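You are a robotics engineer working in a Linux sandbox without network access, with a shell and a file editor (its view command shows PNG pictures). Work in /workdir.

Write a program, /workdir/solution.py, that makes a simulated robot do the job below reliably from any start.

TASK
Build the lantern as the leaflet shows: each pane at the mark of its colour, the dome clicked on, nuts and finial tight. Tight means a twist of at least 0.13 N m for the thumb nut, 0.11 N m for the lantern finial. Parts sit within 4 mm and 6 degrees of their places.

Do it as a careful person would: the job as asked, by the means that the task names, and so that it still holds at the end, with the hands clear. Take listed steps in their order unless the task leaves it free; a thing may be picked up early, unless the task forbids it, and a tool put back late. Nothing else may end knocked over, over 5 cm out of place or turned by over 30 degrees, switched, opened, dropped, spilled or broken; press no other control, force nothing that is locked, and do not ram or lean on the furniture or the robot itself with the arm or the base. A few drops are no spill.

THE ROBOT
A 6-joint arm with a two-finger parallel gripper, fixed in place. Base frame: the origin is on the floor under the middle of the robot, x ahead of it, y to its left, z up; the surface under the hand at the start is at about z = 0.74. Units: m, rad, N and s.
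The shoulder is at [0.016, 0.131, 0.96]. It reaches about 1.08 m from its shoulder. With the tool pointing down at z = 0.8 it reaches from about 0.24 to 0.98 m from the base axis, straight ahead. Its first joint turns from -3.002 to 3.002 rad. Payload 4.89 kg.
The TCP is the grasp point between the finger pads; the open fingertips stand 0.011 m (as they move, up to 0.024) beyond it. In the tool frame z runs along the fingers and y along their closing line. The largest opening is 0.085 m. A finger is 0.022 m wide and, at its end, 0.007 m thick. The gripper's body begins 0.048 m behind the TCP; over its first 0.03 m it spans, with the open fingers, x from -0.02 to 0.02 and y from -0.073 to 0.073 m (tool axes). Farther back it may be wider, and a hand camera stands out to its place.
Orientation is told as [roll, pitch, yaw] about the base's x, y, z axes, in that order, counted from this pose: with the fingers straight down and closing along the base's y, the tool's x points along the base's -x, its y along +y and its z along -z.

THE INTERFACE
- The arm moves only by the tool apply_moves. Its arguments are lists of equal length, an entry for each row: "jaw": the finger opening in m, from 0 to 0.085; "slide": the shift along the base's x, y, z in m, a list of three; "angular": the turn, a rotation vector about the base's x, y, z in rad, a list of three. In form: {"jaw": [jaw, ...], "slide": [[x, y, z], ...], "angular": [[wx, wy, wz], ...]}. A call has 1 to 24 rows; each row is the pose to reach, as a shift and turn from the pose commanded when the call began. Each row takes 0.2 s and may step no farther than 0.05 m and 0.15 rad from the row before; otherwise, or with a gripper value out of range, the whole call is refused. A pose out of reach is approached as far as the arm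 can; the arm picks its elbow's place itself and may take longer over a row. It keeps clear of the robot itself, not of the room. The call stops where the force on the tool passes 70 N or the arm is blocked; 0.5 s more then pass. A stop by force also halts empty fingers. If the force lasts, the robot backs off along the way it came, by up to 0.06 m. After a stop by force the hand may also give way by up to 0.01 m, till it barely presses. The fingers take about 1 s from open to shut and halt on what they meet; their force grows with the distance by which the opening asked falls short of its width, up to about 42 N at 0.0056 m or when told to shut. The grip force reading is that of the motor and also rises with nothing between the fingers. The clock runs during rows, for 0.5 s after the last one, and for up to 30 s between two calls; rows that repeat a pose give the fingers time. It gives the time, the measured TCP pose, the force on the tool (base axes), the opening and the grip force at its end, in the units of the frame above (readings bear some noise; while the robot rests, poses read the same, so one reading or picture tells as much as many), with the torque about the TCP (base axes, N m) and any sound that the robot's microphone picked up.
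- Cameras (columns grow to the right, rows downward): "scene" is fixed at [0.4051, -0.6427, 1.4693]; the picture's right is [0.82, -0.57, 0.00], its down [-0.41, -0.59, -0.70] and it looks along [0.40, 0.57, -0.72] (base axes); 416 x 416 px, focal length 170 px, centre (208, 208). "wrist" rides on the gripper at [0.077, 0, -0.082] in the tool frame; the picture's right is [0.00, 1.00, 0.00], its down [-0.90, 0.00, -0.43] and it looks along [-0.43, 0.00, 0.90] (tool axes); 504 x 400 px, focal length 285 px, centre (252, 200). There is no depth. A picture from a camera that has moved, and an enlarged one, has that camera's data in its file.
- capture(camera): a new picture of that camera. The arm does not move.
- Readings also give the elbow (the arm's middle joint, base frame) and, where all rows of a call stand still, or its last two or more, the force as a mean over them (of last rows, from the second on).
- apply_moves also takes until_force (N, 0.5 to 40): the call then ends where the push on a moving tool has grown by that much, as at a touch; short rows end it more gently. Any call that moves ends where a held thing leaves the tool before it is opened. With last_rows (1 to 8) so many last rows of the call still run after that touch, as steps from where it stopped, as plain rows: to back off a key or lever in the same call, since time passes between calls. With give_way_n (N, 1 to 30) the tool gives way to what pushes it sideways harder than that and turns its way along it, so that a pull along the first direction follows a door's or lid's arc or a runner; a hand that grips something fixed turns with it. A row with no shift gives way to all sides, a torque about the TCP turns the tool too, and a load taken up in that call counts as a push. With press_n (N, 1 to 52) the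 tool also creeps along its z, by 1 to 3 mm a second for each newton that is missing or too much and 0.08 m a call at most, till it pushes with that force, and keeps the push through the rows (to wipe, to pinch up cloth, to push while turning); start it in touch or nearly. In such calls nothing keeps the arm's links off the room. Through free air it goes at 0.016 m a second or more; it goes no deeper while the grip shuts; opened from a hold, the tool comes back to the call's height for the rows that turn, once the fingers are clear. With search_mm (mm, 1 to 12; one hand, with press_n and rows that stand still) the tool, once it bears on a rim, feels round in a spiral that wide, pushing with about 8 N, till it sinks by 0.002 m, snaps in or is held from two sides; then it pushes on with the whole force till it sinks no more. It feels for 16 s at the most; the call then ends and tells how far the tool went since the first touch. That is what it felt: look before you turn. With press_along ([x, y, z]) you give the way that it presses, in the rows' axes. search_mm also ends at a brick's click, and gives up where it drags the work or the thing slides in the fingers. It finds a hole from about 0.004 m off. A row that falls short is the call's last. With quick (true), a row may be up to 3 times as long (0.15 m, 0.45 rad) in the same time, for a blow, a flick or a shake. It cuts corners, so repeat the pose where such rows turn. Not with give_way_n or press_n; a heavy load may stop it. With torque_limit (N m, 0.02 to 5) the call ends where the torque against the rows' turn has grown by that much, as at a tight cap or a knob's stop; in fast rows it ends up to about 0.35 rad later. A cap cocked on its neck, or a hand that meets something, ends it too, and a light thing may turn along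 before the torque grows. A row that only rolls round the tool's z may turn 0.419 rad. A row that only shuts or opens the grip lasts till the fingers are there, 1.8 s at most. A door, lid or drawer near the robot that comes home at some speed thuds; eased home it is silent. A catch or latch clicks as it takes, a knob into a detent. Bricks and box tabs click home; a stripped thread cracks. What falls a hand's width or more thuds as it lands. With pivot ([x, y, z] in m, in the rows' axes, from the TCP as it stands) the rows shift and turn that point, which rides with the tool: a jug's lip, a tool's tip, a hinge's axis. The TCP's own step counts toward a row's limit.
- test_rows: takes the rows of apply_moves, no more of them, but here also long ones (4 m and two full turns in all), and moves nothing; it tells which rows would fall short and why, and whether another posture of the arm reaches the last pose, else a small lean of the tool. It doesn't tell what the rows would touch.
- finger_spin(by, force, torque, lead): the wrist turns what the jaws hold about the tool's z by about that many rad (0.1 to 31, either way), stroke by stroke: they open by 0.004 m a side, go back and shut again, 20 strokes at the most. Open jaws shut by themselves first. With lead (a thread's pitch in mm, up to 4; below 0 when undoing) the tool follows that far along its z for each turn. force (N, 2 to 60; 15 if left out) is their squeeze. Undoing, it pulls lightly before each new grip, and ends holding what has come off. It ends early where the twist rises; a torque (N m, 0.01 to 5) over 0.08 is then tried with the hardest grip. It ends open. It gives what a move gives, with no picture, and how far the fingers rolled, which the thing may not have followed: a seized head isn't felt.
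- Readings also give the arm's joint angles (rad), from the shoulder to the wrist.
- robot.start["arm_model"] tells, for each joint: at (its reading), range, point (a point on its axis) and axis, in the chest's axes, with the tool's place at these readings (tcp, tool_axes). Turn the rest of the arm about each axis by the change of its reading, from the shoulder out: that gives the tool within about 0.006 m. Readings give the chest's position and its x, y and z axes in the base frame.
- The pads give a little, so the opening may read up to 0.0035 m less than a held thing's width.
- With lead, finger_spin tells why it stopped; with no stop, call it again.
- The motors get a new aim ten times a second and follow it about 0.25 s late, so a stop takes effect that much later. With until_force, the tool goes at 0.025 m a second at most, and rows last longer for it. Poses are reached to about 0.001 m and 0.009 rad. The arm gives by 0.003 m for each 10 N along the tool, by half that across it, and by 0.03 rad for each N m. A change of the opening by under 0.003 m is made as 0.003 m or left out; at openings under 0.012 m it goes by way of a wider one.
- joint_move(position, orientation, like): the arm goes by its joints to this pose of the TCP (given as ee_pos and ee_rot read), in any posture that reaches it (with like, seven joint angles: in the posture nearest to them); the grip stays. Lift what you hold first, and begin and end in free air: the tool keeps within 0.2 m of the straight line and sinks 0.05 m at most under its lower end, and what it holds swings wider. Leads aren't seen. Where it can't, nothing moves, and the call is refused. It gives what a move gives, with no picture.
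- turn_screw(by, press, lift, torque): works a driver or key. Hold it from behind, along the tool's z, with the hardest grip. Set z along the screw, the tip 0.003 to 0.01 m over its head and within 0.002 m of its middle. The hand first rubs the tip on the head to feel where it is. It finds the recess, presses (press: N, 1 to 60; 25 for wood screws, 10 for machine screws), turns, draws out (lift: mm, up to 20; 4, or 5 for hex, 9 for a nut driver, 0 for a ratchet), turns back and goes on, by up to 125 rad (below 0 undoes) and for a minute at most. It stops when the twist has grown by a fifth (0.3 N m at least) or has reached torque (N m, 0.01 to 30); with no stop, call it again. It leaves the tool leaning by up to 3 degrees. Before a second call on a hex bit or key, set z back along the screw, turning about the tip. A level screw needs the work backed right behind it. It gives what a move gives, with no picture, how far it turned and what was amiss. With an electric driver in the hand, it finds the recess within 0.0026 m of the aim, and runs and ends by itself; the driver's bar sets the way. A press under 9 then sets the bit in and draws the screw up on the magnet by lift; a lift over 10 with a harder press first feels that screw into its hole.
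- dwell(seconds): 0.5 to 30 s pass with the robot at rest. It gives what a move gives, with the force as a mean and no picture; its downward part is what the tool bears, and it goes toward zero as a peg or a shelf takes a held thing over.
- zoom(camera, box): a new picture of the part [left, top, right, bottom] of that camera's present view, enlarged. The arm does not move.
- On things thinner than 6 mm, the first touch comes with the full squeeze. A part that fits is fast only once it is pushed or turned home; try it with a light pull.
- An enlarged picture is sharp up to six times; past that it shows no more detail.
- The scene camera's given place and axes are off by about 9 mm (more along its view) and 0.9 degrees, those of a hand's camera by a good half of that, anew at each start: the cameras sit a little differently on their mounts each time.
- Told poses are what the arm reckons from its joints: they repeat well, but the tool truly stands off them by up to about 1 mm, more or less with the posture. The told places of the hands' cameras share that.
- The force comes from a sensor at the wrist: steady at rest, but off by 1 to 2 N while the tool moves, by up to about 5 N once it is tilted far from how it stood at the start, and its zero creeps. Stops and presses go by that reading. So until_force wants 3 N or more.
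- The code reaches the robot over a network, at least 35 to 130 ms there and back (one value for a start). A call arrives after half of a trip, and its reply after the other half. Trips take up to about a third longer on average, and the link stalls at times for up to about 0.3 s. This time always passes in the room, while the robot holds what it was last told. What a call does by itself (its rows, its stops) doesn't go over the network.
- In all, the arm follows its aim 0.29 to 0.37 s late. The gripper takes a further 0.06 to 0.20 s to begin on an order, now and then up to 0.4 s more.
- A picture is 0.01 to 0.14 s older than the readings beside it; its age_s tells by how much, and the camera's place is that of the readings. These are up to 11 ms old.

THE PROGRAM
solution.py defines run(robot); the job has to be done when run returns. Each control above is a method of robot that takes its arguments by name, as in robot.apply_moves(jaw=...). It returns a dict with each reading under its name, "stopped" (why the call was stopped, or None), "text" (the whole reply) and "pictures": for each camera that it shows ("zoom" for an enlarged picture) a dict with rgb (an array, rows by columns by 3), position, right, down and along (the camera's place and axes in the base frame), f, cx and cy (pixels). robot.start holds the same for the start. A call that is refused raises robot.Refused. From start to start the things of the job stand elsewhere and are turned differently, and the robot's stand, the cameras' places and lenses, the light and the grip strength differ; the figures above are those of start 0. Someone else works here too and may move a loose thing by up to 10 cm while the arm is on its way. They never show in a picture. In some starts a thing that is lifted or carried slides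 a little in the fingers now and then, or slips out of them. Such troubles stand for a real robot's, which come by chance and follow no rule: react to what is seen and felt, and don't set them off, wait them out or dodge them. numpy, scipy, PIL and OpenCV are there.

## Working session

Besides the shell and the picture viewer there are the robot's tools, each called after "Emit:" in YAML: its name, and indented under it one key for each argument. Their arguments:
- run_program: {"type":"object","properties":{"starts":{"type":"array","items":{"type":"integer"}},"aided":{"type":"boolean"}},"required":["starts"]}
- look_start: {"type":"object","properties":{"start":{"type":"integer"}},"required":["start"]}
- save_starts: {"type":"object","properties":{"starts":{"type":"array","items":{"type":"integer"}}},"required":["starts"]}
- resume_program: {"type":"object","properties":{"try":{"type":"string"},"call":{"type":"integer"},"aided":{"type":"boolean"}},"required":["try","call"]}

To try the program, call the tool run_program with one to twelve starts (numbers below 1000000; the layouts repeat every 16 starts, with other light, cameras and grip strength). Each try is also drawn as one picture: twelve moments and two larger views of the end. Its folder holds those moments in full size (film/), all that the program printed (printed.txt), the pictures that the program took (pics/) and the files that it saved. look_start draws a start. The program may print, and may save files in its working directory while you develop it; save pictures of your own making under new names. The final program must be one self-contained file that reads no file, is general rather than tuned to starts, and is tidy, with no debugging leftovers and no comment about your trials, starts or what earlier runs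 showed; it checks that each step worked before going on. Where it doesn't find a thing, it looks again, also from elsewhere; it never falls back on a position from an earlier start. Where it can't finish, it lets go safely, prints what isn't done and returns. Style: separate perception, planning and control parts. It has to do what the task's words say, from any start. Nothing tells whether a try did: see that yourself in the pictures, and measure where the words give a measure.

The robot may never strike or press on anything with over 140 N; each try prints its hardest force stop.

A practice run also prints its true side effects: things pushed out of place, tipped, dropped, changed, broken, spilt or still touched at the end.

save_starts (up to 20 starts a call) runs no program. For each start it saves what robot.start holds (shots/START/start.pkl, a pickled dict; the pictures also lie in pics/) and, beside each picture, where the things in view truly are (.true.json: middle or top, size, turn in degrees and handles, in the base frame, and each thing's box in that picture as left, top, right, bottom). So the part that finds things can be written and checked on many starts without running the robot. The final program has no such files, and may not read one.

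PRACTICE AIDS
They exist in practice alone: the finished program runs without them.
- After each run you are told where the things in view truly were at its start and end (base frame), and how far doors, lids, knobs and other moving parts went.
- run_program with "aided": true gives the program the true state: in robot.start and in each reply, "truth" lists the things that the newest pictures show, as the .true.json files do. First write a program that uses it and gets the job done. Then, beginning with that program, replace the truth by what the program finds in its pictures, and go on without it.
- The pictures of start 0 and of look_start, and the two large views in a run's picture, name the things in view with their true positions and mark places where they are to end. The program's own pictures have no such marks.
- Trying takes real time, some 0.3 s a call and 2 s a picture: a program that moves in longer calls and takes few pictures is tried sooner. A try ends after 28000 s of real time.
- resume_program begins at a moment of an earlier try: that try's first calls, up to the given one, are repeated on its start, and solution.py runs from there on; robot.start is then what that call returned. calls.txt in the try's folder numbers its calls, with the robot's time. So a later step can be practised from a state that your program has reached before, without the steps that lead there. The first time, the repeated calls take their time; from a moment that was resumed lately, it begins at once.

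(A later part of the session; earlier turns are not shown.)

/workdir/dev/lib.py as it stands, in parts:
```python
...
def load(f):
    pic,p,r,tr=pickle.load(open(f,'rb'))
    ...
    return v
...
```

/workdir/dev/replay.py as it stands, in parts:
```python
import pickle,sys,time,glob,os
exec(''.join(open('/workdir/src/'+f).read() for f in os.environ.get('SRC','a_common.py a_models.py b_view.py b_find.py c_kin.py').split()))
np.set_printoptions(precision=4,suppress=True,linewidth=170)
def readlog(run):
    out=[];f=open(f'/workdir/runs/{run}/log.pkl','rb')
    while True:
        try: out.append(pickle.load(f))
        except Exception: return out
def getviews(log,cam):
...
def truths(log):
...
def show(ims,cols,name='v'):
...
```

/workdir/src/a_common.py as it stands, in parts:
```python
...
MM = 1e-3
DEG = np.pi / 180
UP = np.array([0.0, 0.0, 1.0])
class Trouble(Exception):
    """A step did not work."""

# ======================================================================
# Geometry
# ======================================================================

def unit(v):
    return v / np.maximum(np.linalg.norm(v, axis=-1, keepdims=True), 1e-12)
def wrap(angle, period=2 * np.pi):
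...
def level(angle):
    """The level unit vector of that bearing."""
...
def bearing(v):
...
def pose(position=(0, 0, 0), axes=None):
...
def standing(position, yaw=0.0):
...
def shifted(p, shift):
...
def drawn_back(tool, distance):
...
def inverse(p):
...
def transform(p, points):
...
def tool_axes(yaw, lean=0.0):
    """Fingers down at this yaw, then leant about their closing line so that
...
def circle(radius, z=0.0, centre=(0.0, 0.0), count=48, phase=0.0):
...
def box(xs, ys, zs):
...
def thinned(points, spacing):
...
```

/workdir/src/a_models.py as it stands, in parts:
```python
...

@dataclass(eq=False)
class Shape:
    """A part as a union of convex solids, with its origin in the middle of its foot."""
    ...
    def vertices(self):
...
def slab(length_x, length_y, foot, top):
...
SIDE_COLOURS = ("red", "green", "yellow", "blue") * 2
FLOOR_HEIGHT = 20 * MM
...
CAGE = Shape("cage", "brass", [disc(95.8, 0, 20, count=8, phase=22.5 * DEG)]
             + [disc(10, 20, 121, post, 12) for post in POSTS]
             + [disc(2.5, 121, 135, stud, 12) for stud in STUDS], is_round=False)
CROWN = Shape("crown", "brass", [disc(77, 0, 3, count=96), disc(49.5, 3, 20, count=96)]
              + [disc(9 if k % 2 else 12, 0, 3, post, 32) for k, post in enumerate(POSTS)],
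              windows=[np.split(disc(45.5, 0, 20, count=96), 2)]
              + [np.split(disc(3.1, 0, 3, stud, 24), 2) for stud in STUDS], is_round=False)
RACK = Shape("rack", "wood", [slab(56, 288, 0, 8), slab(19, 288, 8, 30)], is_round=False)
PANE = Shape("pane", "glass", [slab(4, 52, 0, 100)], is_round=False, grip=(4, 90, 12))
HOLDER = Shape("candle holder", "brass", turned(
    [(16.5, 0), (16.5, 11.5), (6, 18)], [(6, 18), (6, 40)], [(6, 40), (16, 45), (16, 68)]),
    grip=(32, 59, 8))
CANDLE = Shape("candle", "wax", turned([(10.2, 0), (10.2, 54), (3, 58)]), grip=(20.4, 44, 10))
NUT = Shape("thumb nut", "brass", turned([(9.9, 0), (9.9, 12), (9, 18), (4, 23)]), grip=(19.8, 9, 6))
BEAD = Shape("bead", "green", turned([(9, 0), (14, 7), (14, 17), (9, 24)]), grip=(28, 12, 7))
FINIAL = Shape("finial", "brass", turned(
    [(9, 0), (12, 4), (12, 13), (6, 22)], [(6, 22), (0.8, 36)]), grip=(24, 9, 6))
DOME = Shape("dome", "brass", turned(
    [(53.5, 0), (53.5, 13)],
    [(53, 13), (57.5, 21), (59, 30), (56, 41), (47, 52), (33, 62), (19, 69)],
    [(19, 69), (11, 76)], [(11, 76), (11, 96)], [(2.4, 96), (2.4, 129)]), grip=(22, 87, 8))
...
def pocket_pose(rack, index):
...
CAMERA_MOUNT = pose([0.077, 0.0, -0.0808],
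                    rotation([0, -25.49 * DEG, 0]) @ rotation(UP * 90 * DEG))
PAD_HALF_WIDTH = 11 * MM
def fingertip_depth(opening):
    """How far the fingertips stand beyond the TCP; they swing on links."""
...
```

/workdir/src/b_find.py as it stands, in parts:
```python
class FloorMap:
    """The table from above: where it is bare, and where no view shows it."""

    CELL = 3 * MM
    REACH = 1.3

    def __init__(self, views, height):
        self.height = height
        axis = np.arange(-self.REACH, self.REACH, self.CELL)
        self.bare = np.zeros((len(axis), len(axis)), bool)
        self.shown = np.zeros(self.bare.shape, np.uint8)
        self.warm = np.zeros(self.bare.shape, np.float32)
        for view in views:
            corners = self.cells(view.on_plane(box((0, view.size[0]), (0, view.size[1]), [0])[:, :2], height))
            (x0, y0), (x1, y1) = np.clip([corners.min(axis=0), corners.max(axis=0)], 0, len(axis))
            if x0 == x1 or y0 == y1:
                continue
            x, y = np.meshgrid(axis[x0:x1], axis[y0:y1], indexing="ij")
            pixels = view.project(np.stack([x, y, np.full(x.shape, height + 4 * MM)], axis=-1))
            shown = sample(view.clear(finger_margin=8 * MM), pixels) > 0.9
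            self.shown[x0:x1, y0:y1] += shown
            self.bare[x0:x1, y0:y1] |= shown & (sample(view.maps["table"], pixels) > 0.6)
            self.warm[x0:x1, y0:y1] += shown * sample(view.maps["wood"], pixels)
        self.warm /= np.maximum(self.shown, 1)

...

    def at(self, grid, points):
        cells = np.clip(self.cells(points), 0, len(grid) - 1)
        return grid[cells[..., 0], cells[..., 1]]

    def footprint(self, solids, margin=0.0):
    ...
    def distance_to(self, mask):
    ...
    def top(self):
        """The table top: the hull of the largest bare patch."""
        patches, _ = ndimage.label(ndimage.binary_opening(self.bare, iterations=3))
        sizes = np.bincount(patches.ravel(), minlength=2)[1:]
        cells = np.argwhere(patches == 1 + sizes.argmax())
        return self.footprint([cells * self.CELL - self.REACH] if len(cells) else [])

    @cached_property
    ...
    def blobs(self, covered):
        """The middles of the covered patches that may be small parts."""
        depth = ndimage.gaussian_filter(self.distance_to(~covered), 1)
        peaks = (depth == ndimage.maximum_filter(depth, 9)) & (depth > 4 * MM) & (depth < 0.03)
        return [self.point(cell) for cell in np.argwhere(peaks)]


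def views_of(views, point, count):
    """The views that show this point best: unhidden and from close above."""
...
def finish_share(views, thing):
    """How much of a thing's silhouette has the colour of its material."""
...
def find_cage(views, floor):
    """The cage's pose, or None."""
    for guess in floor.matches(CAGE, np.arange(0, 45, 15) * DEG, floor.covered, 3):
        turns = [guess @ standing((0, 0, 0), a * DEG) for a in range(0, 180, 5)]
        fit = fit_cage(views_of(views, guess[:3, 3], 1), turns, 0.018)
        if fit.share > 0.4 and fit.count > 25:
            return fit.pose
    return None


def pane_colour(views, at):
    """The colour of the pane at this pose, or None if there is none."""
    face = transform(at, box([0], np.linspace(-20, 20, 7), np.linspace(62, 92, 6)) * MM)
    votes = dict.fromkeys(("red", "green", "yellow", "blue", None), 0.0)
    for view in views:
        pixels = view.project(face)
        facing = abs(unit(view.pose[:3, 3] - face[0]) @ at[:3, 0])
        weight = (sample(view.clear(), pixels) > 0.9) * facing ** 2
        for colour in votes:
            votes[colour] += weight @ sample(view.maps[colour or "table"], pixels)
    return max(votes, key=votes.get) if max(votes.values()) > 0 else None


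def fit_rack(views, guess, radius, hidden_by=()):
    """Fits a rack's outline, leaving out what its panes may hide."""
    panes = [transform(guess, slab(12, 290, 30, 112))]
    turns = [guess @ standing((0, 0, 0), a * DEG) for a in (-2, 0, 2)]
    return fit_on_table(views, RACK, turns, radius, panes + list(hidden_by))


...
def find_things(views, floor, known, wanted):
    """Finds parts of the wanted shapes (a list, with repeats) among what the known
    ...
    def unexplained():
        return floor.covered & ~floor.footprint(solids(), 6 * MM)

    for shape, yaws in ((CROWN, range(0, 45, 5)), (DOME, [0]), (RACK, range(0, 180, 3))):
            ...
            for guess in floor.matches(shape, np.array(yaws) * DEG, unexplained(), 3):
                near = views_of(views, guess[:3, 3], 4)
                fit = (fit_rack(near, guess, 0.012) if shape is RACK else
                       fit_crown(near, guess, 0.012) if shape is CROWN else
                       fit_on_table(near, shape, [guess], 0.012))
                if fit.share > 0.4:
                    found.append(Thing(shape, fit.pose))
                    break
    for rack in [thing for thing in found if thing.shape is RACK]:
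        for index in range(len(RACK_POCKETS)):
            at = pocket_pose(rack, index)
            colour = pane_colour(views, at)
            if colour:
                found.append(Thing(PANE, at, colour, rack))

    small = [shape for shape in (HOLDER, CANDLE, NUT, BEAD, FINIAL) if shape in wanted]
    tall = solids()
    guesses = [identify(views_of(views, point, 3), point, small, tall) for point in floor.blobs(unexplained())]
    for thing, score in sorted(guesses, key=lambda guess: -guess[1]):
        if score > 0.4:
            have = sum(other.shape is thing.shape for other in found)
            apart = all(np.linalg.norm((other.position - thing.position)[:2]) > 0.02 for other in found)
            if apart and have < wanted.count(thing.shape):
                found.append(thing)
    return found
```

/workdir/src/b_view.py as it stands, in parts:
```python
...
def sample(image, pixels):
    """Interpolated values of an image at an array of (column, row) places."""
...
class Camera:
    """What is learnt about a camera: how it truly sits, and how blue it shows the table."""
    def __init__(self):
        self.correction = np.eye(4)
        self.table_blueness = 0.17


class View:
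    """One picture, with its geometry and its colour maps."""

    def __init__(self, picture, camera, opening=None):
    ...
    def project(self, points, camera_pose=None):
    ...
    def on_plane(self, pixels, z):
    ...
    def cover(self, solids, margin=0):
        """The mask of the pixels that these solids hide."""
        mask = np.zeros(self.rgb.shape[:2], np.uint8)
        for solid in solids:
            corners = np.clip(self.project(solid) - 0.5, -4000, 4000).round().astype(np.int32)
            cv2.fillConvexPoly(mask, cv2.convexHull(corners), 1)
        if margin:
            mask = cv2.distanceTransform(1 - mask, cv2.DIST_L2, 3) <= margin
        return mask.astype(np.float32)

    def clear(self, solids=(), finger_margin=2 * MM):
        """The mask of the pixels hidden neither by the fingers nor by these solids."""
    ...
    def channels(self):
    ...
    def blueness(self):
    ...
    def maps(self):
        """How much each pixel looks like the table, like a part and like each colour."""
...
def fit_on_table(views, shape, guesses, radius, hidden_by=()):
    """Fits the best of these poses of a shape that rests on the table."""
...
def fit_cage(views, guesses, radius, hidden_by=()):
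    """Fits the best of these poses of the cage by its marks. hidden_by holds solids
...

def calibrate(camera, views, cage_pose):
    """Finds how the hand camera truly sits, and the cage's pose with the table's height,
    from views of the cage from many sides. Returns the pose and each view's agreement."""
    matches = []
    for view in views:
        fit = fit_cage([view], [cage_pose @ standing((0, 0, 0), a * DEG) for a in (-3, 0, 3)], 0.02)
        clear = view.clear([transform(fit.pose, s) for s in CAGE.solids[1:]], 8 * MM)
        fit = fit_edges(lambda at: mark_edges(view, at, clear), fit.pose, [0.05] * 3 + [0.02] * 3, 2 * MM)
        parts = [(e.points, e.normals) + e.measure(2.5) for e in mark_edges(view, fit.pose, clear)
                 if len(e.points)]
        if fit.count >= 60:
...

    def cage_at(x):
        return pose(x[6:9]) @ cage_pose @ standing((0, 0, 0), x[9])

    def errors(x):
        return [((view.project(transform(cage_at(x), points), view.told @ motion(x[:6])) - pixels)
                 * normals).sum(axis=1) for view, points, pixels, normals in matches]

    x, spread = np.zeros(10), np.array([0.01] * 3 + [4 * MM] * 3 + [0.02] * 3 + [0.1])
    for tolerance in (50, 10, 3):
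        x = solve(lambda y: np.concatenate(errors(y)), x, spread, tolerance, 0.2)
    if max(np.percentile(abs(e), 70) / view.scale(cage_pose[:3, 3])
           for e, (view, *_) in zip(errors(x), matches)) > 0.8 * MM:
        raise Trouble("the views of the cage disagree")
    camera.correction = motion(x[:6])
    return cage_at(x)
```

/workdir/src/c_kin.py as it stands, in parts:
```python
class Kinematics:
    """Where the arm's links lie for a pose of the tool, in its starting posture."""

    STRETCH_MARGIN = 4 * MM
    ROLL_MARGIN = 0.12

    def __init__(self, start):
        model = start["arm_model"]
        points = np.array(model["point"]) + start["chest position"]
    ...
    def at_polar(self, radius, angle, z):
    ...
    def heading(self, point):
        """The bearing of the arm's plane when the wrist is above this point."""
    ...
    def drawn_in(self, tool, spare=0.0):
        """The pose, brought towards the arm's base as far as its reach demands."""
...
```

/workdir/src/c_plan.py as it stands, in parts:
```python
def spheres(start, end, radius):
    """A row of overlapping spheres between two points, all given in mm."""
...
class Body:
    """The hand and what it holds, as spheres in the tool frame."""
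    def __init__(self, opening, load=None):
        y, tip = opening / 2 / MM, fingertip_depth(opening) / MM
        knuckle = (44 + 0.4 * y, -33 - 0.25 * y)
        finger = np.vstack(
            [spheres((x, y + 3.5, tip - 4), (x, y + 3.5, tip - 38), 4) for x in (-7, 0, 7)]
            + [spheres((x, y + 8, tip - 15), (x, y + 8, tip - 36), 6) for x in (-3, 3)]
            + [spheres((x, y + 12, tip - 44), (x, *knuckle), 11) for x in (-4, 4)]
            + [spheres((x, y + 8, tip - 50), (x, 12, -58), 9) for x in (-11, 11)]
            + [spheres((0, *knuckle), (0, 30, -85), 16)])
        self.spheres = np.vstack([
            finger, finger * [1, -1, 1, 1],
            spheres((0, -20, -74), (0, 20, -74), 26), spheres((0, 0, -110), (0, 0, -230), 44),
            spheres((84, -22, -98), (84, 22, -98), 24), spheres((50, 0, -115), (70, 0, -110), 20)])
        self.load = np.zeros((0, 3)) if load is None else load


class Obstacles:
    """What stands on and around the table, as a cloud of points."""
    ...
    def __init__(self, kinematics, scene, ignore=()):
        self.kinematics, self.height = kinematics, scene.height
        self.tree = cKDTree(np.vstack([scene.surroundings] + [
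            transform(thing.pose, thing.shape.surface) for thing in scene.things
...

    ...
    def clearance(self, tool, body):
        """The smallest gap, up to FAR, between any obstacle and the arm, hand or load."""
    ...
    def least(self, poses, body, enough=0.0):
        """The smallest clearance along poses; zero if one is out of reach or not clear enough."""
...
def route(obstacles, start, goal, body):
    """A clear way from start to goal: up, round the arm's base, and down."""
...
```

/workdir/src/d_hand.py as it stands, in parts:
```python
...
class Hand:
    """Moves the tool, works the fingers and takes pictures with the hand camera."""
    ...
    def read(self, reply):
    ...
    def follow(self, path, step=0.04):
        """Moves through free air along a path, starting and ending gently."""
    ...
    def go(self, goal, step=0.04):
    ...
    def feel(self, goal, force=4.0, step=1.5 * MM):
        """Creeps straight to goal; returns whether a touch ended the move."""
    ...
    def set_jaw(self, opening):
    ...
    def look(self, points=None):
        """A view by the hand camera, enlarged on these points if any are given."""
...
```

```bash
cd /workdir; python3 - <<'E'
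def sub(f,a,b,c=1):
    s=open('/workdir/src/'+f).read(); assert a in s,(f,a); open('/workdir/src/'+f,'w').write(s.replace(a,b,c))
sub('b_find.py','''        patches, _ = ndimage.label(ndimage.binary_opening(self.bare, iterations=3))
        sizes = np.bincount(patches.ravel(), minlength=2)[1:]
        cells = np.argwhere(patches == 1 + sizes.argmax())
        return self.footprint([cells * self.CELL - self.REACH] if len(cells) else [])
''','''        robot_foot = self.footprint([circle(0.36)])
        points = self.points(largest_patch(ndimage.binary_opening(self.bare & ~robot_foot, iterations=4)))
        return self.footprint([points] if len(points) else [])
''')
sub('b_find.py','''    def at(self, grid, points):''','''    def points(self, mask):
        cells = np.argwhere(mask)
        return np.c_[cells * self.CELL - self.REACH, np.full(len(cells), self.height)]

    def at(self, grid, points):''')
sub('b_find.py','''class FloorMap:''','''def largest_patch(mask):
    patches, _ = ndimage.label(mask)
    return patches == 1 + np.bincount(patches.ravel(), minlength=2)[1:].argmax()


def table_outline(picture, height):
    """The corners of the table top, roughly, from the fixed camera's picture."""
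    view = View(picture, Camera())
    blue = (view.blueness > 0.115) & (view.blueness < 0.3) & (view.channels[2] > 35)
    pixels = np.argwhere(largest_patch(ndimage.binary_opening(blue, np.ones((5, 5)))))[:, ::-1]
    if len(pixels) < 100:
        raise Trouble("the table does not show")
    return cv2.convexHull(view.on_plane(pixels + 0.5, height)[:, :2].astype(np.float32))


class FloorMap:''')
sub('b_find.py','''    REACH = 1.3''','''    REACH = 1.35''')
sub('b_find.py','''        return [self.point(cell) for cell in np.argwhere(peaks)]
''','''        return self.points(peaks)

    @cached_property
    def walls(self):
        """Points of the walls that may stand behind the table's far edges."""
        outside = self.distance_to(self.top)
        ring = (outside > 0.04) & (outside < 0.045)
        points = self.points(ring)
        outward = np.stack([slope[ring] for slope in np.gradient(outside)], axis=1)
        feet = thinned(points[(outward * points[:, :2]).sum(axis=1) > 0], 0.02)
        return np.vstack([feet + z * UP for z in np.arange(0, 0.8, 0.02)])

    @cached_property
    def leaflet(self):
        """Points that fill the leaflet's stand, a wedge behind its straight front edge."""
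        paper = largest_patch(ndimage.binary_opening(self.covered & (self.warm < 0.4), iterations=3))
        rim = self.points(paper & (self.distance_to(self.bare) < 0.012))
        if len(rim) < 150:
            return np.zeros((0, 3))
        middle, lines = self.points(paper).mean(axis=0), []
        for angle in np.arange(0, 180, 1.5) * DEG:
            counts, borders = np.histogram(rim @ level(angle), np.arange(-2, 2, 0.012))
            lines.append((counts.max(), angle, borders[counts.argmax()] + 0.006))
        _, angle, offset = max(lines)
        behind = np.sign(middle @ level(angle) - offset)
        frame = standing(offset * level(angle) + self.height * UP, bearing(behind * level(angle)))
        local = transform(inverse(frame), self.points(paper))
        ends = np.percentile(local[local[:, 0] < 0.06, 1], [0, 100])
        filling = np.mgrid[-0.008:0.21:0.01, ends[0] - 0.005:ends[1] + 0.015:0.01, 0:0.28:0.01].reshape(3, -1).T
        return transform(frame, filling[filling[:, 2] < 1.4 * filling[:, 0] + 0.012])
''')
sub('b_find.py','''        fit = fit_cage(views_of(views, guess[:3, 3], 1), turns, 0.018)
        if fit.share > 0.4 and fit.count > 25:
            return fit.pose
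''','''        for view in views_of(views, guess[:3, 3], 3):
            fit = fit_cage([view], turns, 0.018)
            if fit.share > 0.4 and fit.count > 25:
                return fit.pose
''')
sub('b_find.py','''        return floor.covered & ~floor.footprint(solids(), 6 * MM)
''','''        return floor.covered & ~floor.footprint(solids() + [floor.leaflet], 6 * MM)
''')
sub('b_find.py','''        for solid in solids:
            cv2.fillConvexPoly(mask, cv2.convexHull(self.cells''','''        for solid in filter(len, solids):
            cv2.fillConvexPoly(mask, cv2.convexHull(self.cells''')
sub('b_find.py','''self.footprint([points] if len(points) else [])''','''self.footprint([points])''')
s=open('src/b_find.py').read()
a=s.index('    for rack in [thing for thing in found if thing.shape is RACK]');b=s.index('    small = [')
s=s[:a]+'\n'+s[b:]
s=s.replace('''    tall = solids()
''','''    tall = solids() + [transform(t.pose, RACK_LOAD) for t in found if t.shape is RACK]
''').replace('''    panes = [transform(guess, slab(12, 290, 30, 112))]
''','''    panes = [transform(guess, RACK_LOAD)]
''')
s=s.rstrip('\n')+'''


class Scene:
    """What is known of the table and of the things on it."""

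    def __init__(self, height):
        self.height = height
        self.floor = None
        self.things = []
        self.held = None        # the thing in the hand
        self.hold = None        # and its pose in the tool frame

    @property
    def surroundings(self):
        return np.zeros((0, 3)) if self.floor is None else np.vstack([self.floor.walls, self.floor.leaflet])

    def all(self, shape):
        return [thing for thing in self.things if thing.shape is shape]

    def on(self, seat):
        return [thing for thing in self.things if thing.seat is seat]

    def move(self, thing, to):
        """Notes a thing's new pose; what it carries goes along."""
        change = to @ inverse(thing.pose)
        for carried in self.on(thing):
            self.move(carried, change @ carried.pose)
        thing.pose = to

    def hiding(self, view, thing):
        """The solids of the other things that may stand in front of this one."""
        solids = [transform(view.tool @ self.hold, s) for s in self.held.shape.solids] if self.held else []
        eye = view.pose[:3, 3]
        for other in self.things:
            if other is not thing and other is not self.held and other is not thing.seat:
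                gap = np.linalg.norm((other.position - thing.position)[:2])
                if gap < other.shape.radius + thing.shape.radius + np.linalg.norm((eye - thing.position)[:2]):
                    solids += other.solids
        return solids


'''
open('src/b_find.py','w').write(s)
sub('a_models.py','''PANE = Shape''','''RACK_LOAD = slab(12, 290, 30, 112)      # the room that a rack's panes may take
PANE = Shape''')
sub('b_view.py','''def calibrate(camera, views, cage_pose):
    """Finds how the hand camera truly sits, and the cage's pose with the table's height,
    from views of the cage from many sides. Returns the pose and each view's agreement."""''','''def calibrate(camera, views, cage_pose):
    """Finds how the hand camera truly sits from views of the cage from many sides.
    Returns the cage's refined pose."""''')
sub('b_view.py','''[4 * MM] * 3 + [0.02] * 3 + [0.1])''','''[4 * MM] * 3 + [0.02, 0.02, 0, 0.1])''')
sub('c_kin.py','class Kinematics:','''# ======================================================================
# Planning
# ======================================================================

class Kinematics:''')
s=open('src/c_kin.py').read().rstrip('\n')+'\n\n\n';open('src/c_kin.py','w').write(s)
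s=open('src/c_plan.py').read().rstrip('\n')+'''


def aimed(point, distance, yaw, lean, ray=(0.0, -0.27)):
    """The tool pose that shows the point along this ray of the camera, clear of the fingers."""
    axes = tool_axes(yaw, lean)
    eye = point - distance * unit(axes @ CAMERA_MOUNT[:3, :3] @ [*ray, 1])
    return pose(eye - axes @ CAMERA_MOUNT[:3, 3], axes)


def survey_poses(kinematics, outline, height):
    """Three sweeps over the table; between them they show all of it that is in reach."""
    for radius, above, lean, angles in ((0.42, 0.40, -0.15, range(-80, 160, 30)),
                                        (0.74, 0.36, -0.10, range(140, -100, -20)),
                                        (0.80, 0.36, 0.35, range(-70, 150, 20))):
        for angle in np.array(angles) * DEG:
            point = kinematics.at_polar(radius, angle, height + above)
            if cv2.pointPolygonTest(outline, point[:2].tolist(), True) > 0.06:
                yield kinematics.drawn_in(pose(point, tool_axes(angle, lean)), 5 * MM)


def calibration_poses(kinematics, point):
    """Views of the cage from all sides, in the picture's middle and near its borders."""
    for yaw, lean, distance, *ray in ((0, -0.1, 0.48, 0, -0.25), (0, 0.15, 0.33, 0, -0.3),
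                                      (0.5, -0.1, 0.37, 0.42, -0.25), (1.5, -0.1, 0.33, 0, -0.3),
                                      (2.6, -0.2, 0.34, 0, -0.25), (0, -0.1, 0.37, -0.42, -0.25),
                                      (-1.5, -0.1, 0.33, 0, -0.3), (-2.6, -0.2, 0.34, 0, -0.25)):
        yield kinematics.drawn_in(aimed(point, distance, kinematics.heading(point) + yaw, lean, ray), 0.01)


def free_spots(kinematics, scene, near):
    """Roomy bare places on the table in easy reach, the nearest first."""
    floor = scene.floor
    taken = floor.footprint([s for thing in scene.things if thing is not scene.held for s in thing.solids])
    room = floor.distance_to(~(floor.bare & floor.top) | taken)
    spots = np.array([kinematics.at_polar(radius, angle, scene.height)
                      for radius in np.arange(0.40, 0.76, 0.05) for angle in np.arange(-80, 140, 5) * DEG])
    space = floor.at(room, spots)
    cost = np.linalg.norm(spots - near, axis=1) - 6 * np.minimum(space, 0.11)
    return [spots[k] for k in np.argsort(cost) if space[k] > 0.05]


@dataclass
class Grasp:
    """A way to hold a part."""
    tool: np.ndarray        # the tool's pose in the part's frame
    width: float
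    lean: float             # between the fingers and the part's axis

    @property
    def opening(self):
        return min(self.width + 0.02, 0.085)


def grasp_of(thing, yaw, lean):
    """The grasp from this side of the part, with the fingertips clear of its foot and of the table."""
    width, height, past = np.array(thing.shape.grip) * MM
    if thing.shape is PANE and abs(np.cos(yaw)) > 0.5:
        width = 52 * MM
    tool = drawn_back(pose(height * UP, tool_axes(yaw, lean)), fingertip_depth(width) - past)
    corners = box((-PAD_HALF_WIDTH, PAD_HALF_WIDTH), [0], [fingertip_depth(width)])
    tool = shifted(tool, UP * max(0.0, 1.5 * MM - transform(tool, corners)[:, 2].min()))
    if not thing.upright:
        lowest = thing.shape.vertices[:, 0].max() - transform(tool, corners)[:, 0].max()
        tool = shifted(tool, np.array([-max(0.0, 1.2 * MM - lowest), 0, 0]))
    return Grasp(tool, width, abs(lean))


def grasps_of(thing, heading):
    """All grasps of a part, in groups; the first group is the one to assemble it with."""
    if not thing.upright:
        return [[]] + [[grasp_of(thing, yaw, np.cos(yaw) * lean * DEG) for yaw in (0, np.pi) for lean in leans]
                       for leans in ((45,), (60, 30), (90, 120))]
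    turns = np.array([0, 180, 90, -90] if thing.shape is PANE else range(-165, 181, 15)) * DEG
    turns = sorted(turns, key=lambda turn: abs(wrap(thing.yaw + turn - heading)))
    groups = [[grasp_of(thing, turn, sign * lean * DEG) for sign in (1, -1) for turn in turns]
              for lean in (15, 30, 40, 50, 60)]
    straight_down = [grasp_of(thing, turn, 0.0) for turn in turns]
    return [[grasp for grasp in straight_down if grasp.width <= thing.shape.grip[0] * MM]] + groups


def best_of(candidates, clearance, ample=0.012):
    """The first candidate with ample clearance, else the one with the most; None if none is clear."""
    best, most = None, 2 * MM
    for candidate in candidates:
        gap = clearance(candidate)
        if gap >= ample:
            return candidate
        if gap > most:
            best, most = candidate, gap
    return best


'''
open('src/c_plan.py','w').write(s)
E
cat > src/e_job.py <<'E'
class Worker:
    """The skills: looking round, fetching things and setting them down."""

    def __init__(self, robot):
        self.robot = robot
        self.camera = Camera()
        self.hand = Hand(robot, self.camera)
        self.kinematics = Kinematics(robot.start)
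        self.scene = Scene(NOMINAL_TABLE_HEIGHT)
        self.outline = table_outline(robot.start["pictures"]["scene"], NOMINAL_TABLE_HEIGHT)

    def obstacles(self, *ignore):
        return Obstacles(self.kinematics, self.scene, ignore)

    def body(self):
        scene = self.scene
        if scene.held is None:
            return Body(self.hand.jaw)
        return Body(self.hand.width, transform(scene.hold, thinned(scene.held.shape.surface, 8 * MM)))

    def travel(self, goal):
        self.hand.follow(route(self.obstacles(), self.hand.pose, goal, self.body()),
                         0.03 if self.scene.held else 0.045)

    def survey(self):
        self.hand.set_jaw(0.0)
        views = []
        for station in survey_poses(self.kinematics, self.outline, self.scene.height):
            self.travel(station)
            views.append(self.hand.look())
        return views

    def measure_table(self):
        """Finds the table's height by a light touch of the fingertips."""
        hand, scene = self.hand, self.scene
        spot = free_spots(self.kinematics, scene, hand.pose[:3, 3])[0]
        down = pose(spot + fingertip_depth(0) * UP, tool_axes(self.kinematics.heading(spot)))
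        self.travel(shifted(down, 0.3 * UP))
        hand.look()
        hand.go(shifted(down, 0.025 * UP))
        rest = hand.force
        if not hand.feel(shifted(down, -0.025 * UP), step=MM):
            raise Trouble("the table is not where it should be")
        scene.height = hand.pose[2, 3] - fingertip_depth(0)
        print('table', scene.height, hand.force - rest, hand.reply['text'])
        hand.go(shifted(down, 0.3 * UP))

    def get_bearings(self):
        scene = self.scene
        views = self.survey()
        self.camera.learn_table_colour(views)
        scene.floor = FloorMap(views, scene.height)
        self.measure_table()
        cage = find_cage(views, FloorMap(views, scene.height))
        if cage is None:
            raise Trouble("the cage does not show")
        scene.things = [Thing(CAGE, cage)]
        close = []
        for station in calibration_poses(self.kinematics, cage[:3, 3] + FLOOR_HEIGHT * UP):
            if self.obstacles().least([station], self.body(), 0.02):
                self.travel(station)
                close.append(self.hand.look(transform(cage, CAGE.solids[0])))
        scene.things[0].pose = calibrate(self.camera, close, cage)
        scene.floor = FloorMap(views, scene.height)
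        scene.things += find_things(views, scene.floor, scene.things, KIT)


def run(robot):
    worker = Worker(robot)
    worker.get_bearings()
    for rack in worker.scene.all(RACK):
        point = rack.position + 0.07 * UP
        toward = rack.yaw if level(rack.yaw) @ point > 0 else rack.yaw + np.pi
        for turn, lean in ((0, 0.55), (0.3, 0.35)):
            worker.travel(worker.kinematics.drawn_in(aimed(point, 0.40, toward + turn, lean), 0.01))
            worker.hand.look(transform(rack.pose, np.vstack([RACK.vertices, RACK_LOAD])))
    for k in range(3):
        worker.travel(pose(worker.kinematics.at_polar(0.5, -0.5, 1.1), tool_axes(k * 1.2 - 1.2)))
        worker.hand.set_jaw(0.04)
        scene = View(robot.start["pictures"]["scene"], Camera())
        u, v = scene.project(worker.hand.pose[:3, 3] + 0.08 * UP)
        robot.zoom(camera="scene", box=[int(u - 45), int(v - 45), int(u + 45), int(v + 45)])
E
python3 - <<'E'
def sub(f,a,b,c=1):
    s=open('/workdir/src/'+f).read(); assert a in s,(f,a); open('/workdir/src/'+f,'w').write(s.replace(a,b,c))
sub('a_models.py','''@dataclass(eq=False)
class Thing:''','''KIT = [CROWN, DOME, RACK, RACK, HOLDER, CANDLE, BEAD, FINIAL] + [NUT] * 4
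NOMINAL_TABLE_HEIGHT = 0.74


@dataclass(eq=False)
class Thing:''')
sub('b_view.py','''        self.table_blueness = 0.17
''','''        self.table_blueness = 0.17

    def learn_table_colour(self, views):
        values = np.concatenate([view.blueness[view.channels[2] > 40] for view in views])
        self.table_blueness = np.median(values[values > 0.08])
''')
sub('c_plan.py','''        self.tree = cKDTree(np.vstack([scene.surroundings] + [''','''        self.tree = cKDTree(np.vstack([scene.surroundings, np.zeros(3)] + [''')
E
cat > dev/rec.py <<'E'


import pickle as _pk, time as _tm, os as _os, traceback as _tb
np.set_printoptions(precision=4, suppress=True, linewidth=170)
_N = [0]; _T = {}
class _Rec:
    def __init__(s, robot):
        s._r = robot; s.start = robot.start; s.Refused = robot.Refused
        s._f = open('log.pkl', 'wb'); s._put('start', {}, robot.start)
    def _put(s, name, kw, r):
        _pk.dump((_N[0], name, kw, r), s._f); s._f.flush()
        if r.get('truth'): _T['now'] = r['truth']
    def __getattr__(s, name):
        fn = getattr(s._r, name)
        def call(**kw):
            r = fn(**kw); _N[0] += 1; s._put(name, kw, r); return r
        return call
_SH = {s.name: s for s in (CAGE, CROWN, RACK, PANE, HOLDER, CANDLE, NUT, BEAD, FINIAL, DOME)}
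def _state(w):
    sc = w.scene; ix = lambda t: None if t is None else sc.things.index(t)
    fl = None if sc.floor is None else dict(sc.floor.__dict__)
    return dict(things=[(t.shape.name, t.pose, t.colour, ix(t.seat)) for t in sc.things], held=ix(sc.held), hold=sc.hold,
                height=sc.height, floor=fl, camera=dict(w.camera.__dict__), bias=w.hand.bias, jaw=w.hand.jaw, reply=w.hand.reply, n=_N[0])
def _restore(w, d):
    sc = w.scene; sc.things = [Thing(_SH[n], p, c) for n, p, c, _ in d['things']]
    for t, e in zip(sc.things, d['things']): t.seat = None if e[3] is None else sc.things[e[3]]
    sc.held = None if d['held'] is None else sc.things[d['held']]; sc.hold = d['hold']; sc.height = d['height']
    sc.floor = FloorMap([], sc.height); sc.floor.__dict__.update(d['floor']); w.camera.__dict__.update(d['camera'])
    w.hand.bias = d['bias']; w.hand.jaw = d['jaw']; w.hand.read(d['reply']); _N[0] = d['n']
def _save(w, label):
    import gzip
    _pk.dump(_state(w), gzip.open(f'state_{_N[0]}.pkl', 'wb', 1)); print(f'--- [{_N[0]}] t={w.hand.reply["time_s"]:.0f} {label}')
def _resumed(robot, run, n):
    import gzip
    first = _pk.load(open(f'/workdir/runs/{run}/log.pkl', 'rb'))[3]; robot.start = first
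    robot._f.seek(0); robot._f.truncate(); robot._put('start', {}, first)
    w = Worker(robot); _restore(w, _pk.load(gzip.open(f'/workdir/runs/{run}/state_{n}.pkl'))); return w
def _wrap(cls, name, before=None, after=None):
    holder = cls if cls is not None else None
    fn = getattr(cls, name) if cls is not None else globals()[name]
    def f(*a, **k):
        if before: before(*a, **k)
        r = fn(*a, **k)
        if after: after(r, *a, **k)
        return r
    setattr(cls, name, f) if cls is not None else globals().__setitem__(name, f)
E
cat > dev/trace.py <<'E'
_wrap(Worker, 'get_bearings', after=lambda r, w: (_save(w, 'bearings'), print([f'{t}' for t in w.scene.things])))
E
cat > dev/tail.py <<'E'
_run = run
def run(robot):
    _run(_Rec(robot))
E
cat > build.sh <<'E'
#!/bin/bash
# build.sh [final | extra.py]
cd /workdir; S=$(ls src/*.py | sort)
S="src/a_common.py src/a_models.py src/b_view.py src/b_find.py src/c_kin.py src/c_plan.py src/d_hand.py $(ls src/e_*.py src/f_*.py 2>/dev/null)"
if [ "$1" = final ]; then cat $S > solution.py; else cat $S dev/rec.py dev/trace.py $1 dev/tail.py > solution.py; fi
python3 -m pyflakes solution.py 2>/dev/null | grep -v imported; python3 -c "import ast;ast.parse(open('solution.py').read())"
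E
chmod +x build.sh; ./build.sh; sed -i "s/'a_common.py a_models.py b_view.py b_find.py c_kin.py'/'a_common.py a_models.py b_view.py b_find.py c_kin.py c_plan.py d_hand.py'/" dev/replay.py; tail -c 300 src/a_models.py | cat -A | tail -4; tail -c 100 src/b_view.py | cat -A | tail -4; df -h /workdir | tail -1
```

```text
                   box((-14, 14), [56 + 0.4 * y], [-33 - 0.25 * y])])]$
    return [solid * [MM, side * MM, MM] for solid in one_side for side in (-1, 1)]$
$
$
    camera.correction = motion(x[:6])$
    return cage_at(x)$
$
$
/dev/vda        252G  1.7G   80G   3% /
```

Emit:
run_program:
  starts: [0]
  aided: true

```text
start 0: the program ran to its end; ended at 113 s after 62 calls; force stops 0; side effects: none; picture: runs/009_start0/film.png
truly, at the start (base frame, m): lantern cage middle [0.722, 0.36, 0.807], turned -88.0 degrees; lantern pane middle [0.52, 0.626, 0.798], turned 11.0 degrees; lantern pane middle [0.533, 0.555, 0.798], turned 11.0 degrees; lantern pane middle [0.547, 0.484, 0.798], turned 11.0 degrees; lantern pane middle [0.78, 0.747, 0.798], turned 21.0 degrees; lantern pane middle [0.806, 0.68, 0.798], turned 21.0 degrees; lantern pane middle [0.833, 0.613, 0.798], turned 21.0 degrees; lantern pane middle [0.859, 0.546, 0.798], turned 21.0 degrees; candle holder middle [0.892, 0.349, 0.774], turned 17.0 degrees; short candle middle [0.875, 0.405, 0.769], turned -165.0 degrees; lantern crown middle [0.452, 0.228, 0.75], turned 19.0 degrees; lantern bead middle [0.633, -0.043, 0.752], turned -38.0 degrees; thumb nut middle [0.564, 0.049, 0.751], turned 30.0 degrees; thumb nut middle [0.733, -0.006, 0.751], turned 25.0 degrees; lantern dome middle [0.733, 0.107, 0.804], turned -123.0 degrees; lantern finial middle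 [0.831, -0.016, 0.752], turned -177.0 degrees
truly, at the end (base frame, m): lantern cage middle [0.722, 0.36, 0.807], turned -88.0 degrees; lantern pane middle [0.506, 0.696, 0.798], turned 11.0 degrees; lantern pane middle [0.52, 0.626, 0.798], turned 11.0 degrees; lantern pane middle [0.533, 0.555, 0.798], turned 11.0 degrees; lantern pane middle [0.547, 0.484, 0.798], turned 11.0 degrees; lantern pane middle [0.833, 0.613, 0.798], turned 21.0 degrees; lantern pane middle [0.859, 0.546, 0.798], turned 21.0 degrees; candle holder middle [0.892, 0.349, 0.774], turned 17.0 degrees; short candle middle [0.875, 0.405, 0.769], turned -165.0 degrees; lantern crown middle [0.452, 0.228, 0.75], turned 19.0 degrees; lantern bead middle [0.633, -0.043, 0.752], turned -38.0 degrees; thumb nut middle [0.564, 0.049, 0.751], turned 30.0 degrees; thumb nut middle [0.606, -0.144, 0.751], turned -13.0 degrees; thumb nut middle [0.733, -0.006, 0.751], turned 25.0 degrees; thumb nut middle [0.627, -0.105, 0.751], turned 175.0 degrees; lantern dome middle [0.733, 0.107, 0.804], turned -123.0 degrees
table 0.7400238968595853 [-0.2  0.  -0.4] time_s: 48.0
ee_pos: [0.4037, 0.4925, 0.764]
ee_rot: [0.007, 0.002, 0.74]
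ft_force: [0.1, 0.2, -0.2]
ft_torque: [-0.03, 0.03, 0.02]
width: 0.0
gripper_force: 33.5
joint angles: [0.733, 0.599, 0.0, 1.864, 2.461, 1.564, -0.005]
elbow: [0.233, 0.165, 1.311]
joints allow a turn about the tool's z of: [2.967, -2.967]
chest position: [-0.0001, -0.0, 0.96]
chest axes: [[1.0, 0.0, 0.0], [0.0, 1.0, 0.0], [0.0, 0.0, 1.0]]
stopped in row 3: the force on the tool changed by as much as was asked; the commanded pose now lies on the row's line, as far along as the tool got
--- [47] t=79 bearings
['cage', 'crown', 'dome', 'rack', 'rack', 'bead', 'thumb nut', 'thumb nut', 'thumb nut', 'thumb nut', 'finial', 'candle holder']
```

```bash
cd /workdir/dev; ls ../runs/009_start0/pics/*.png | tail -12; python3 mont.py 4 0.75 $(ls ../runs/009_start0/pics/*.png | tail -7) $(ls ../runs/009_start0/pics/*.png | sed -n '13,17p')
```

```text
../runs/009_start0/pics/049_zoom.png
../runs/009_start0/pics/051_zoom.png
../runs/009_start0/pics/054_zoom.png
../runs/009_start0/pics/056_zoom.png
../runs/009_start0/pics/059_zoom.png
../runs/009_start0/pics/062_zoom.png
../runs/009_start0/pics/064_zoom.png
../runs/009_start0/pics/066_zoom.png
../runs/009_start0/pics/069_zoom.png
../runs/009_start0/pics/073_zoom.png
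../runs/009_start0/pics/075_zoom.png
../runs/009_start0/pics/078_zoom.png
```

View /workdir/dev/v.png

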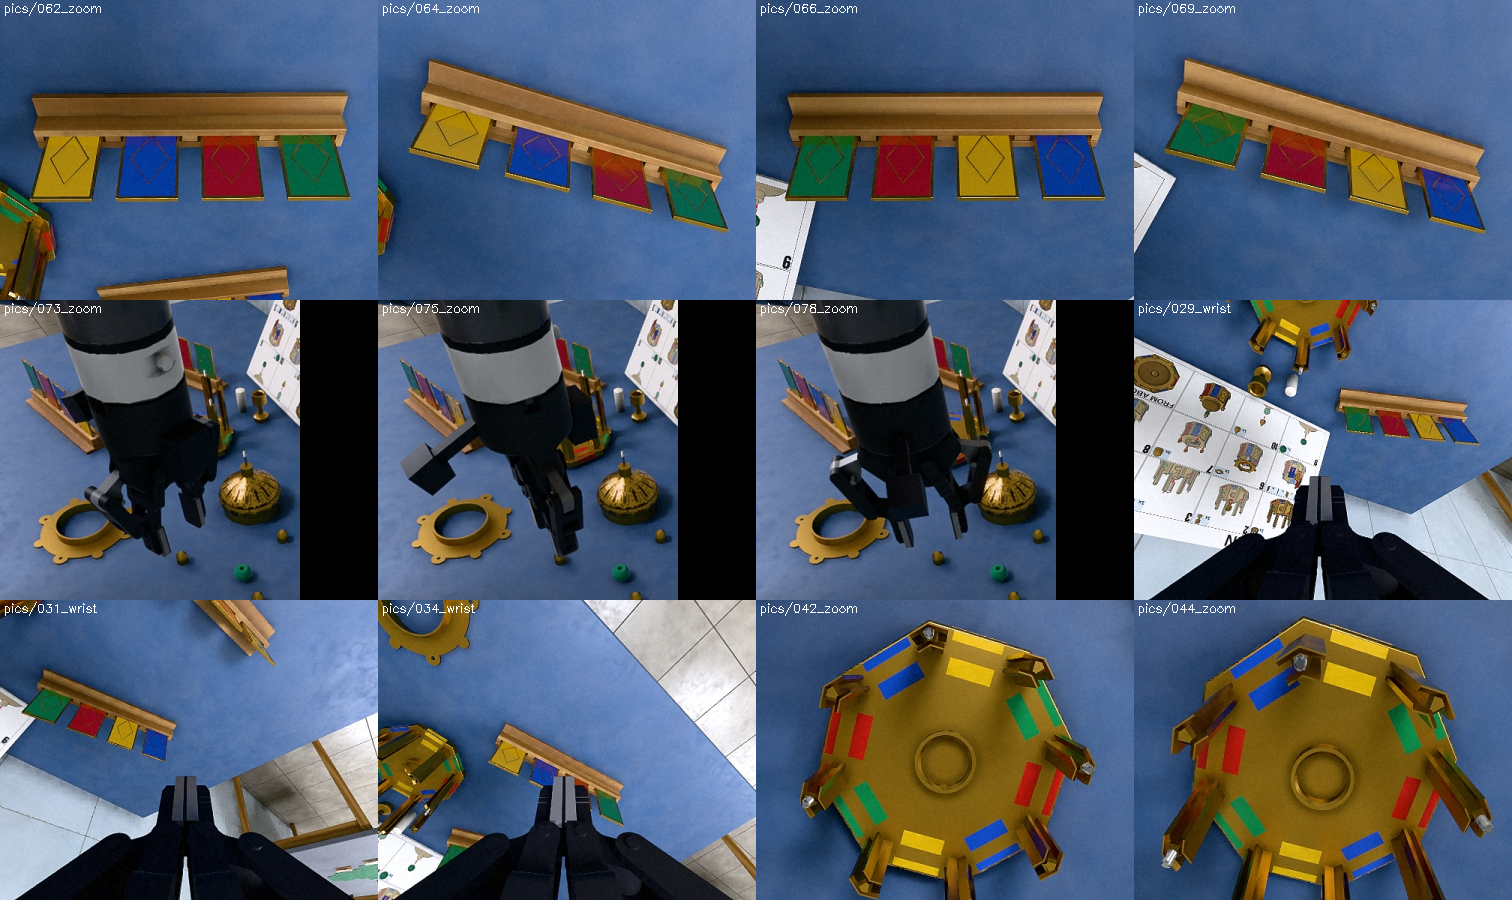

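```bash
cd /workdir/dev; cat >> replay.py <<'E'
import gzip
SH={s.name:s for s in (CAGE,CROWN,RACK,PANE,HOLDER,CANDLE,NUT,BEAD,FINIAL,DOME)}
def state(run,n=None):
    fs=sorted(glob.glob(f'/workdir/runs/{run}/state_*.pkl'),key=lambda f:int(f.split('_')[-1][:-4]))
    if n is not None: fs=[f for f in fs if int(f.split('_')[-1][:-4])<=n][-1:]
    d=pickle.load(gzip.open(fs[0]));cam=Camera();cam.__dict__.update(d['camera']);sc=Scene(d['height'])
    sc.things=[Thing(SH[n],p,c) for n,p,c,_ in d['things']]
    for t,e in zip(sc.things,d['things']): t.seat=None if e[3] is None else sc.things[e[3]]
    sc.held=None if d['held'] is None else sc.things[d['held']];sc.hold=d['hold']
    sc.floor=FloorMap([],sc.height);sc.floor.__dict__.update(d['floor'])
    return cam,sc
def floorim(floor,things):
    im=np.zeros(floor.bare.shape+(3,),np.uint8);im[floor.bare]=(40,70,130);im[floor.covered]=(200,160,40);im[(floor.shown>0)&~floor.bare&~floor.covered]=80
    for s in [s for f in things for s in f.solids]+[floor.leaflet]:
        if len(s): cv2.polylines(im,[cv2.convexHull(floor.cells(s)[:,::-1].astype(np.int32))],True,(255,0,0))
    c=np.clip(floor.cells(floor.walls),0,len(im)-1);im[c[:,0],c[:,1]]=255
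    return im[400:890,250:830][::-1,::-1].copy()
E
cat > t3.py <<'E'
from replay import *
run='009_start0';log=readlog(run);cam,sc=state(run);V=getviews(log,cam);S=[v for v in V if v.name=='capture'];print(cam.table_blueness)
p=np.array([0.875,0.405,0.74])
ims=[floorim(sc.floor,sc.things)]
B=sc.floor.blobs(sc.floor.covered);print([b for b in B if np.linalg.norm(b-p)<.03])
for v in views_of(S,p,4):
    u,w=v.project(p+.03*UP).astype(int);print(v.n,v.rgb[w,u])
    crop=lambda a:cv2.resize(np.pad(a,[(40,40),(40,40)]+[(0,0)]*(a.ndim-2))[w:w+80,u:u+80],None,fx=3,fy=3)
    ims.append(np.vstack([np.hstack([crop(v.rgb),np.dstack([crop(v.maps['wax'])*255,crop(v.maps['wood'])*255,crop(v.maps['table'])*255])])]).astype(np.uint8))
    f=fit_on_table([v],CANDLE,[pose(p)],9*MM);print(f.pose[:3,3],f.share,finish_share([v],Thing(CANDLE,f.pose)))
show([ims[0],np.vstack(ims[1:3]),np.vstack(ims[3:])],3)
E
python3 t3.py
```

```text
0.1866934
[]
23 [188. 186. 186.]
[0.8747 0.4048 0.74  ] 0.875 0.800659
21 [100. 101. 106.]
[0.8749 0.4053 0.74  ] 0.7959183673469388 0.74650675
13 [163. 165. 166.]
[0.8753 0.4045 0.74  ] 0.8571428571428571 0.7516631
11 [205. 206. 202.]
[0.8754 0.4041 0.74  ] 0.8717948717948718 0.8353858
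```

View /workdir/dev/v.png

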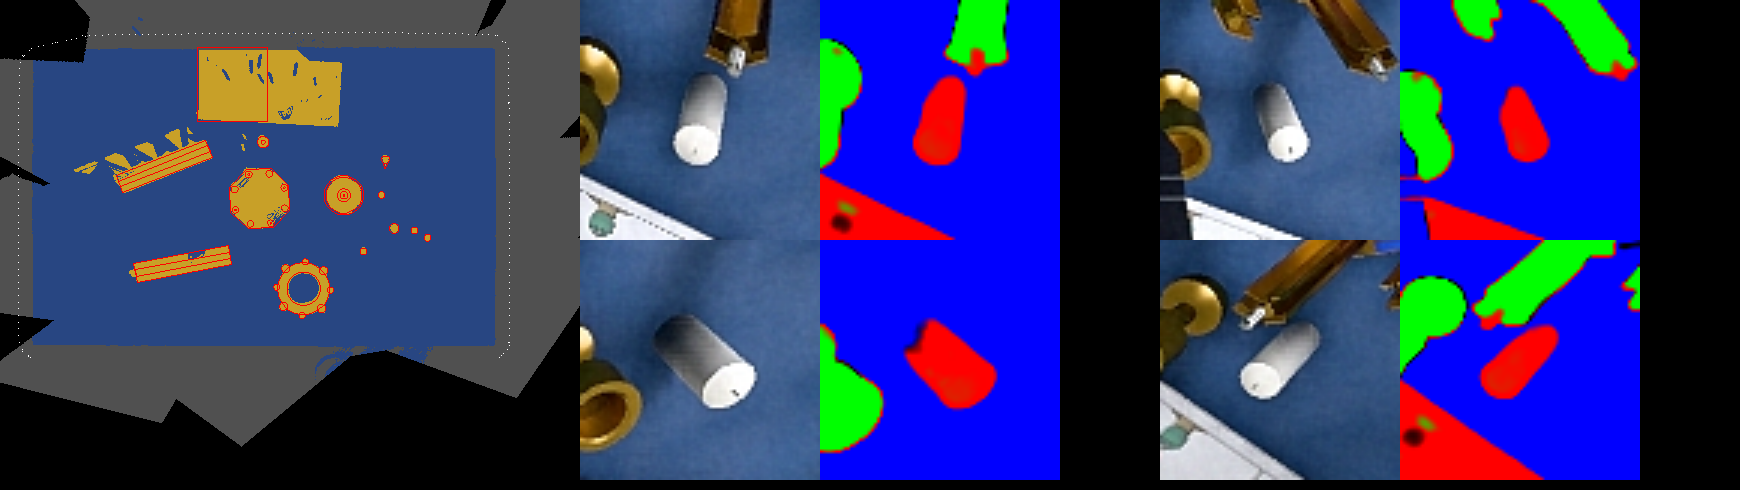

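```bash
cd /workdir; cat > dev/ed.py <<'E'
def sub(f,a,b,c=1):
    p='/workdir/src/'+f; s=open(p).read(); assert a in s,(f,a); open(p,'w').write(s.replace(a,b,c))
def cut(f,a,b,new=''):
    p='/workdir/src/'+f; s=open(p).read(); i=s.index(a); j=s.index(b,i) if b else len(s); open(p,'w').write(s[:i]+new+s[j:])
E
cd dev; python3 - <<'E'
from ed import *
sub('b_find.py','''        self.bare = np.zeros((len(axis), len(axis)), bool)
        self.shown = np.zeros(self.bare.shape, np.uint8)
        self.warm = np.zeros(self.bare.shape, np.float32)
''','''        self.shown, seen_bare = np.zeros((2, len(axis), len(axis)), np.uint8)
        self.warm = np.zeros(self.shown.shape, np.float32)
''')
sub('b_find.py','''            self.bare[x0:x1, y0:y1] |= shown & (sample(view.maps["table"], pixels) > 0.6)
''','''            table = cv2.erode(view.maps["table"], np.ones((3, 3)))
            seen_bare[x0:x1, y0:y1] += shown & (sample(table, pixels) > 0.6)
''')
sub('b_find.py','''        self.warm /= np''','''        self.bare = seen_bare > 0.22 * self.shown
        self.warm /= np''')
sub('b_find.py','''        paper = largest_patch(ndimage.binary_opening(self.covered & (self.warm < 0.4), iterations=3))
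''','''        white = ndimage.uniform_filter(self.covered * (1 - self.warm), 15) > 0.4
        paper = largest_patch(white) & self.covered
''')
sub('c_plan.py','spheres((84, -22, -98), (84, 22, -98), 24), spheres((50, 0, -115), (70, 0, -110), 20)','spheres((83, -4, -94), (83, 4, -94), 24), spheres((45, 0, -115), (70, 0, -112), 15)')
cut('b_find.py','def pane_colour(','def fit_rack','''def pane_colour(view, at):
    """The colour of the pane that a view from the front shows at this pose, or None."""
    face = view.project(transform(at, box([0], np.linspace(-19, 19, 9), np.linspace(60, 90, 7)) * MM))
    shares = {colour: sample(view.maps[colour], face).mean() for colour in SIDE_COLOURS}
    colour = max(shares, key=shares.get)
    return colour if shares[colour] > 0.4 else None


''')
E
cat > t_find.py <<'E'
from replay import *
ims=[]
for run in sys.argv[1:]:
    log=readlog(run);cam,sc=state(run);V=getviews(log,cam);S=[v for v in V if v.name=='capture']
    t2=time.time();floor=FloorMap(S,sc.height);cage=sc.things[0]
    F=find_things(S,floor,[cage],KIT);t3=time.time()
    T=truths(log);o=[]
    for f in [cage]+F:
        mid=transform(f.pose,[0,0,f.shape.height/2]);t=min(T,key=lambda t:np.linalg.norm(t['centre']-mid));e=np.linalg.norm((t['centre']-mid)[:2])*1000
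        o.append(f"{f.shape.name[:6]}{'' if f.upright else '(L)'}:{e:.0f}" if e<20 else f'{f}?')
    print(run,len(F),' '.join(o),'t %.1f'%(t3-t2),'z %.4f'%sc.height,'b %.3f'%cam.table_blueness)
    for v in [v for v in V if v.name=='zoom'][-4:]:
        rack=min([f for f in F if f.shape is RACK],key=lambda r:np.linalg.norm(v.project(r.position)-v.size/2))
        fit=fit_rack([v],rack.pose,0.008)
        face=lambda k:v.project(transform(pocket_pose(rack,k), box([0], np.linspace(-19, 19, 9), np.linspace(60, 90, 7)) * MM))
        if abs(wrap(bearing(v.pose[:3,2])-rack.yaw,np.pi))<0.15: print('    ',(fit.pose[:3,3]-rack.position).round(4),round(fit.share,2),[(pane_colour(v,pocket_pose(rack,k)),round(float(sample(v.maps[pane_colour(v,pocket_pose(rack,k)) or 'blue'],face(k)).mean()),2)) for k in range(4)])
    ims.append(floorim(floor,F+[cage]))
show([cv2.resize(i,None,fx=.65,fy=.65,interpolation=cv2.INTER_AREA) for i in ims],4)
E
cd ..; python3 - <<'E'
s=open('src/e_job.py').read();s=s[:s.index('    for k in range(3):')];open('src/e_job.py','w').write(s)
E
./build.sh
```

```text
(no output)
```

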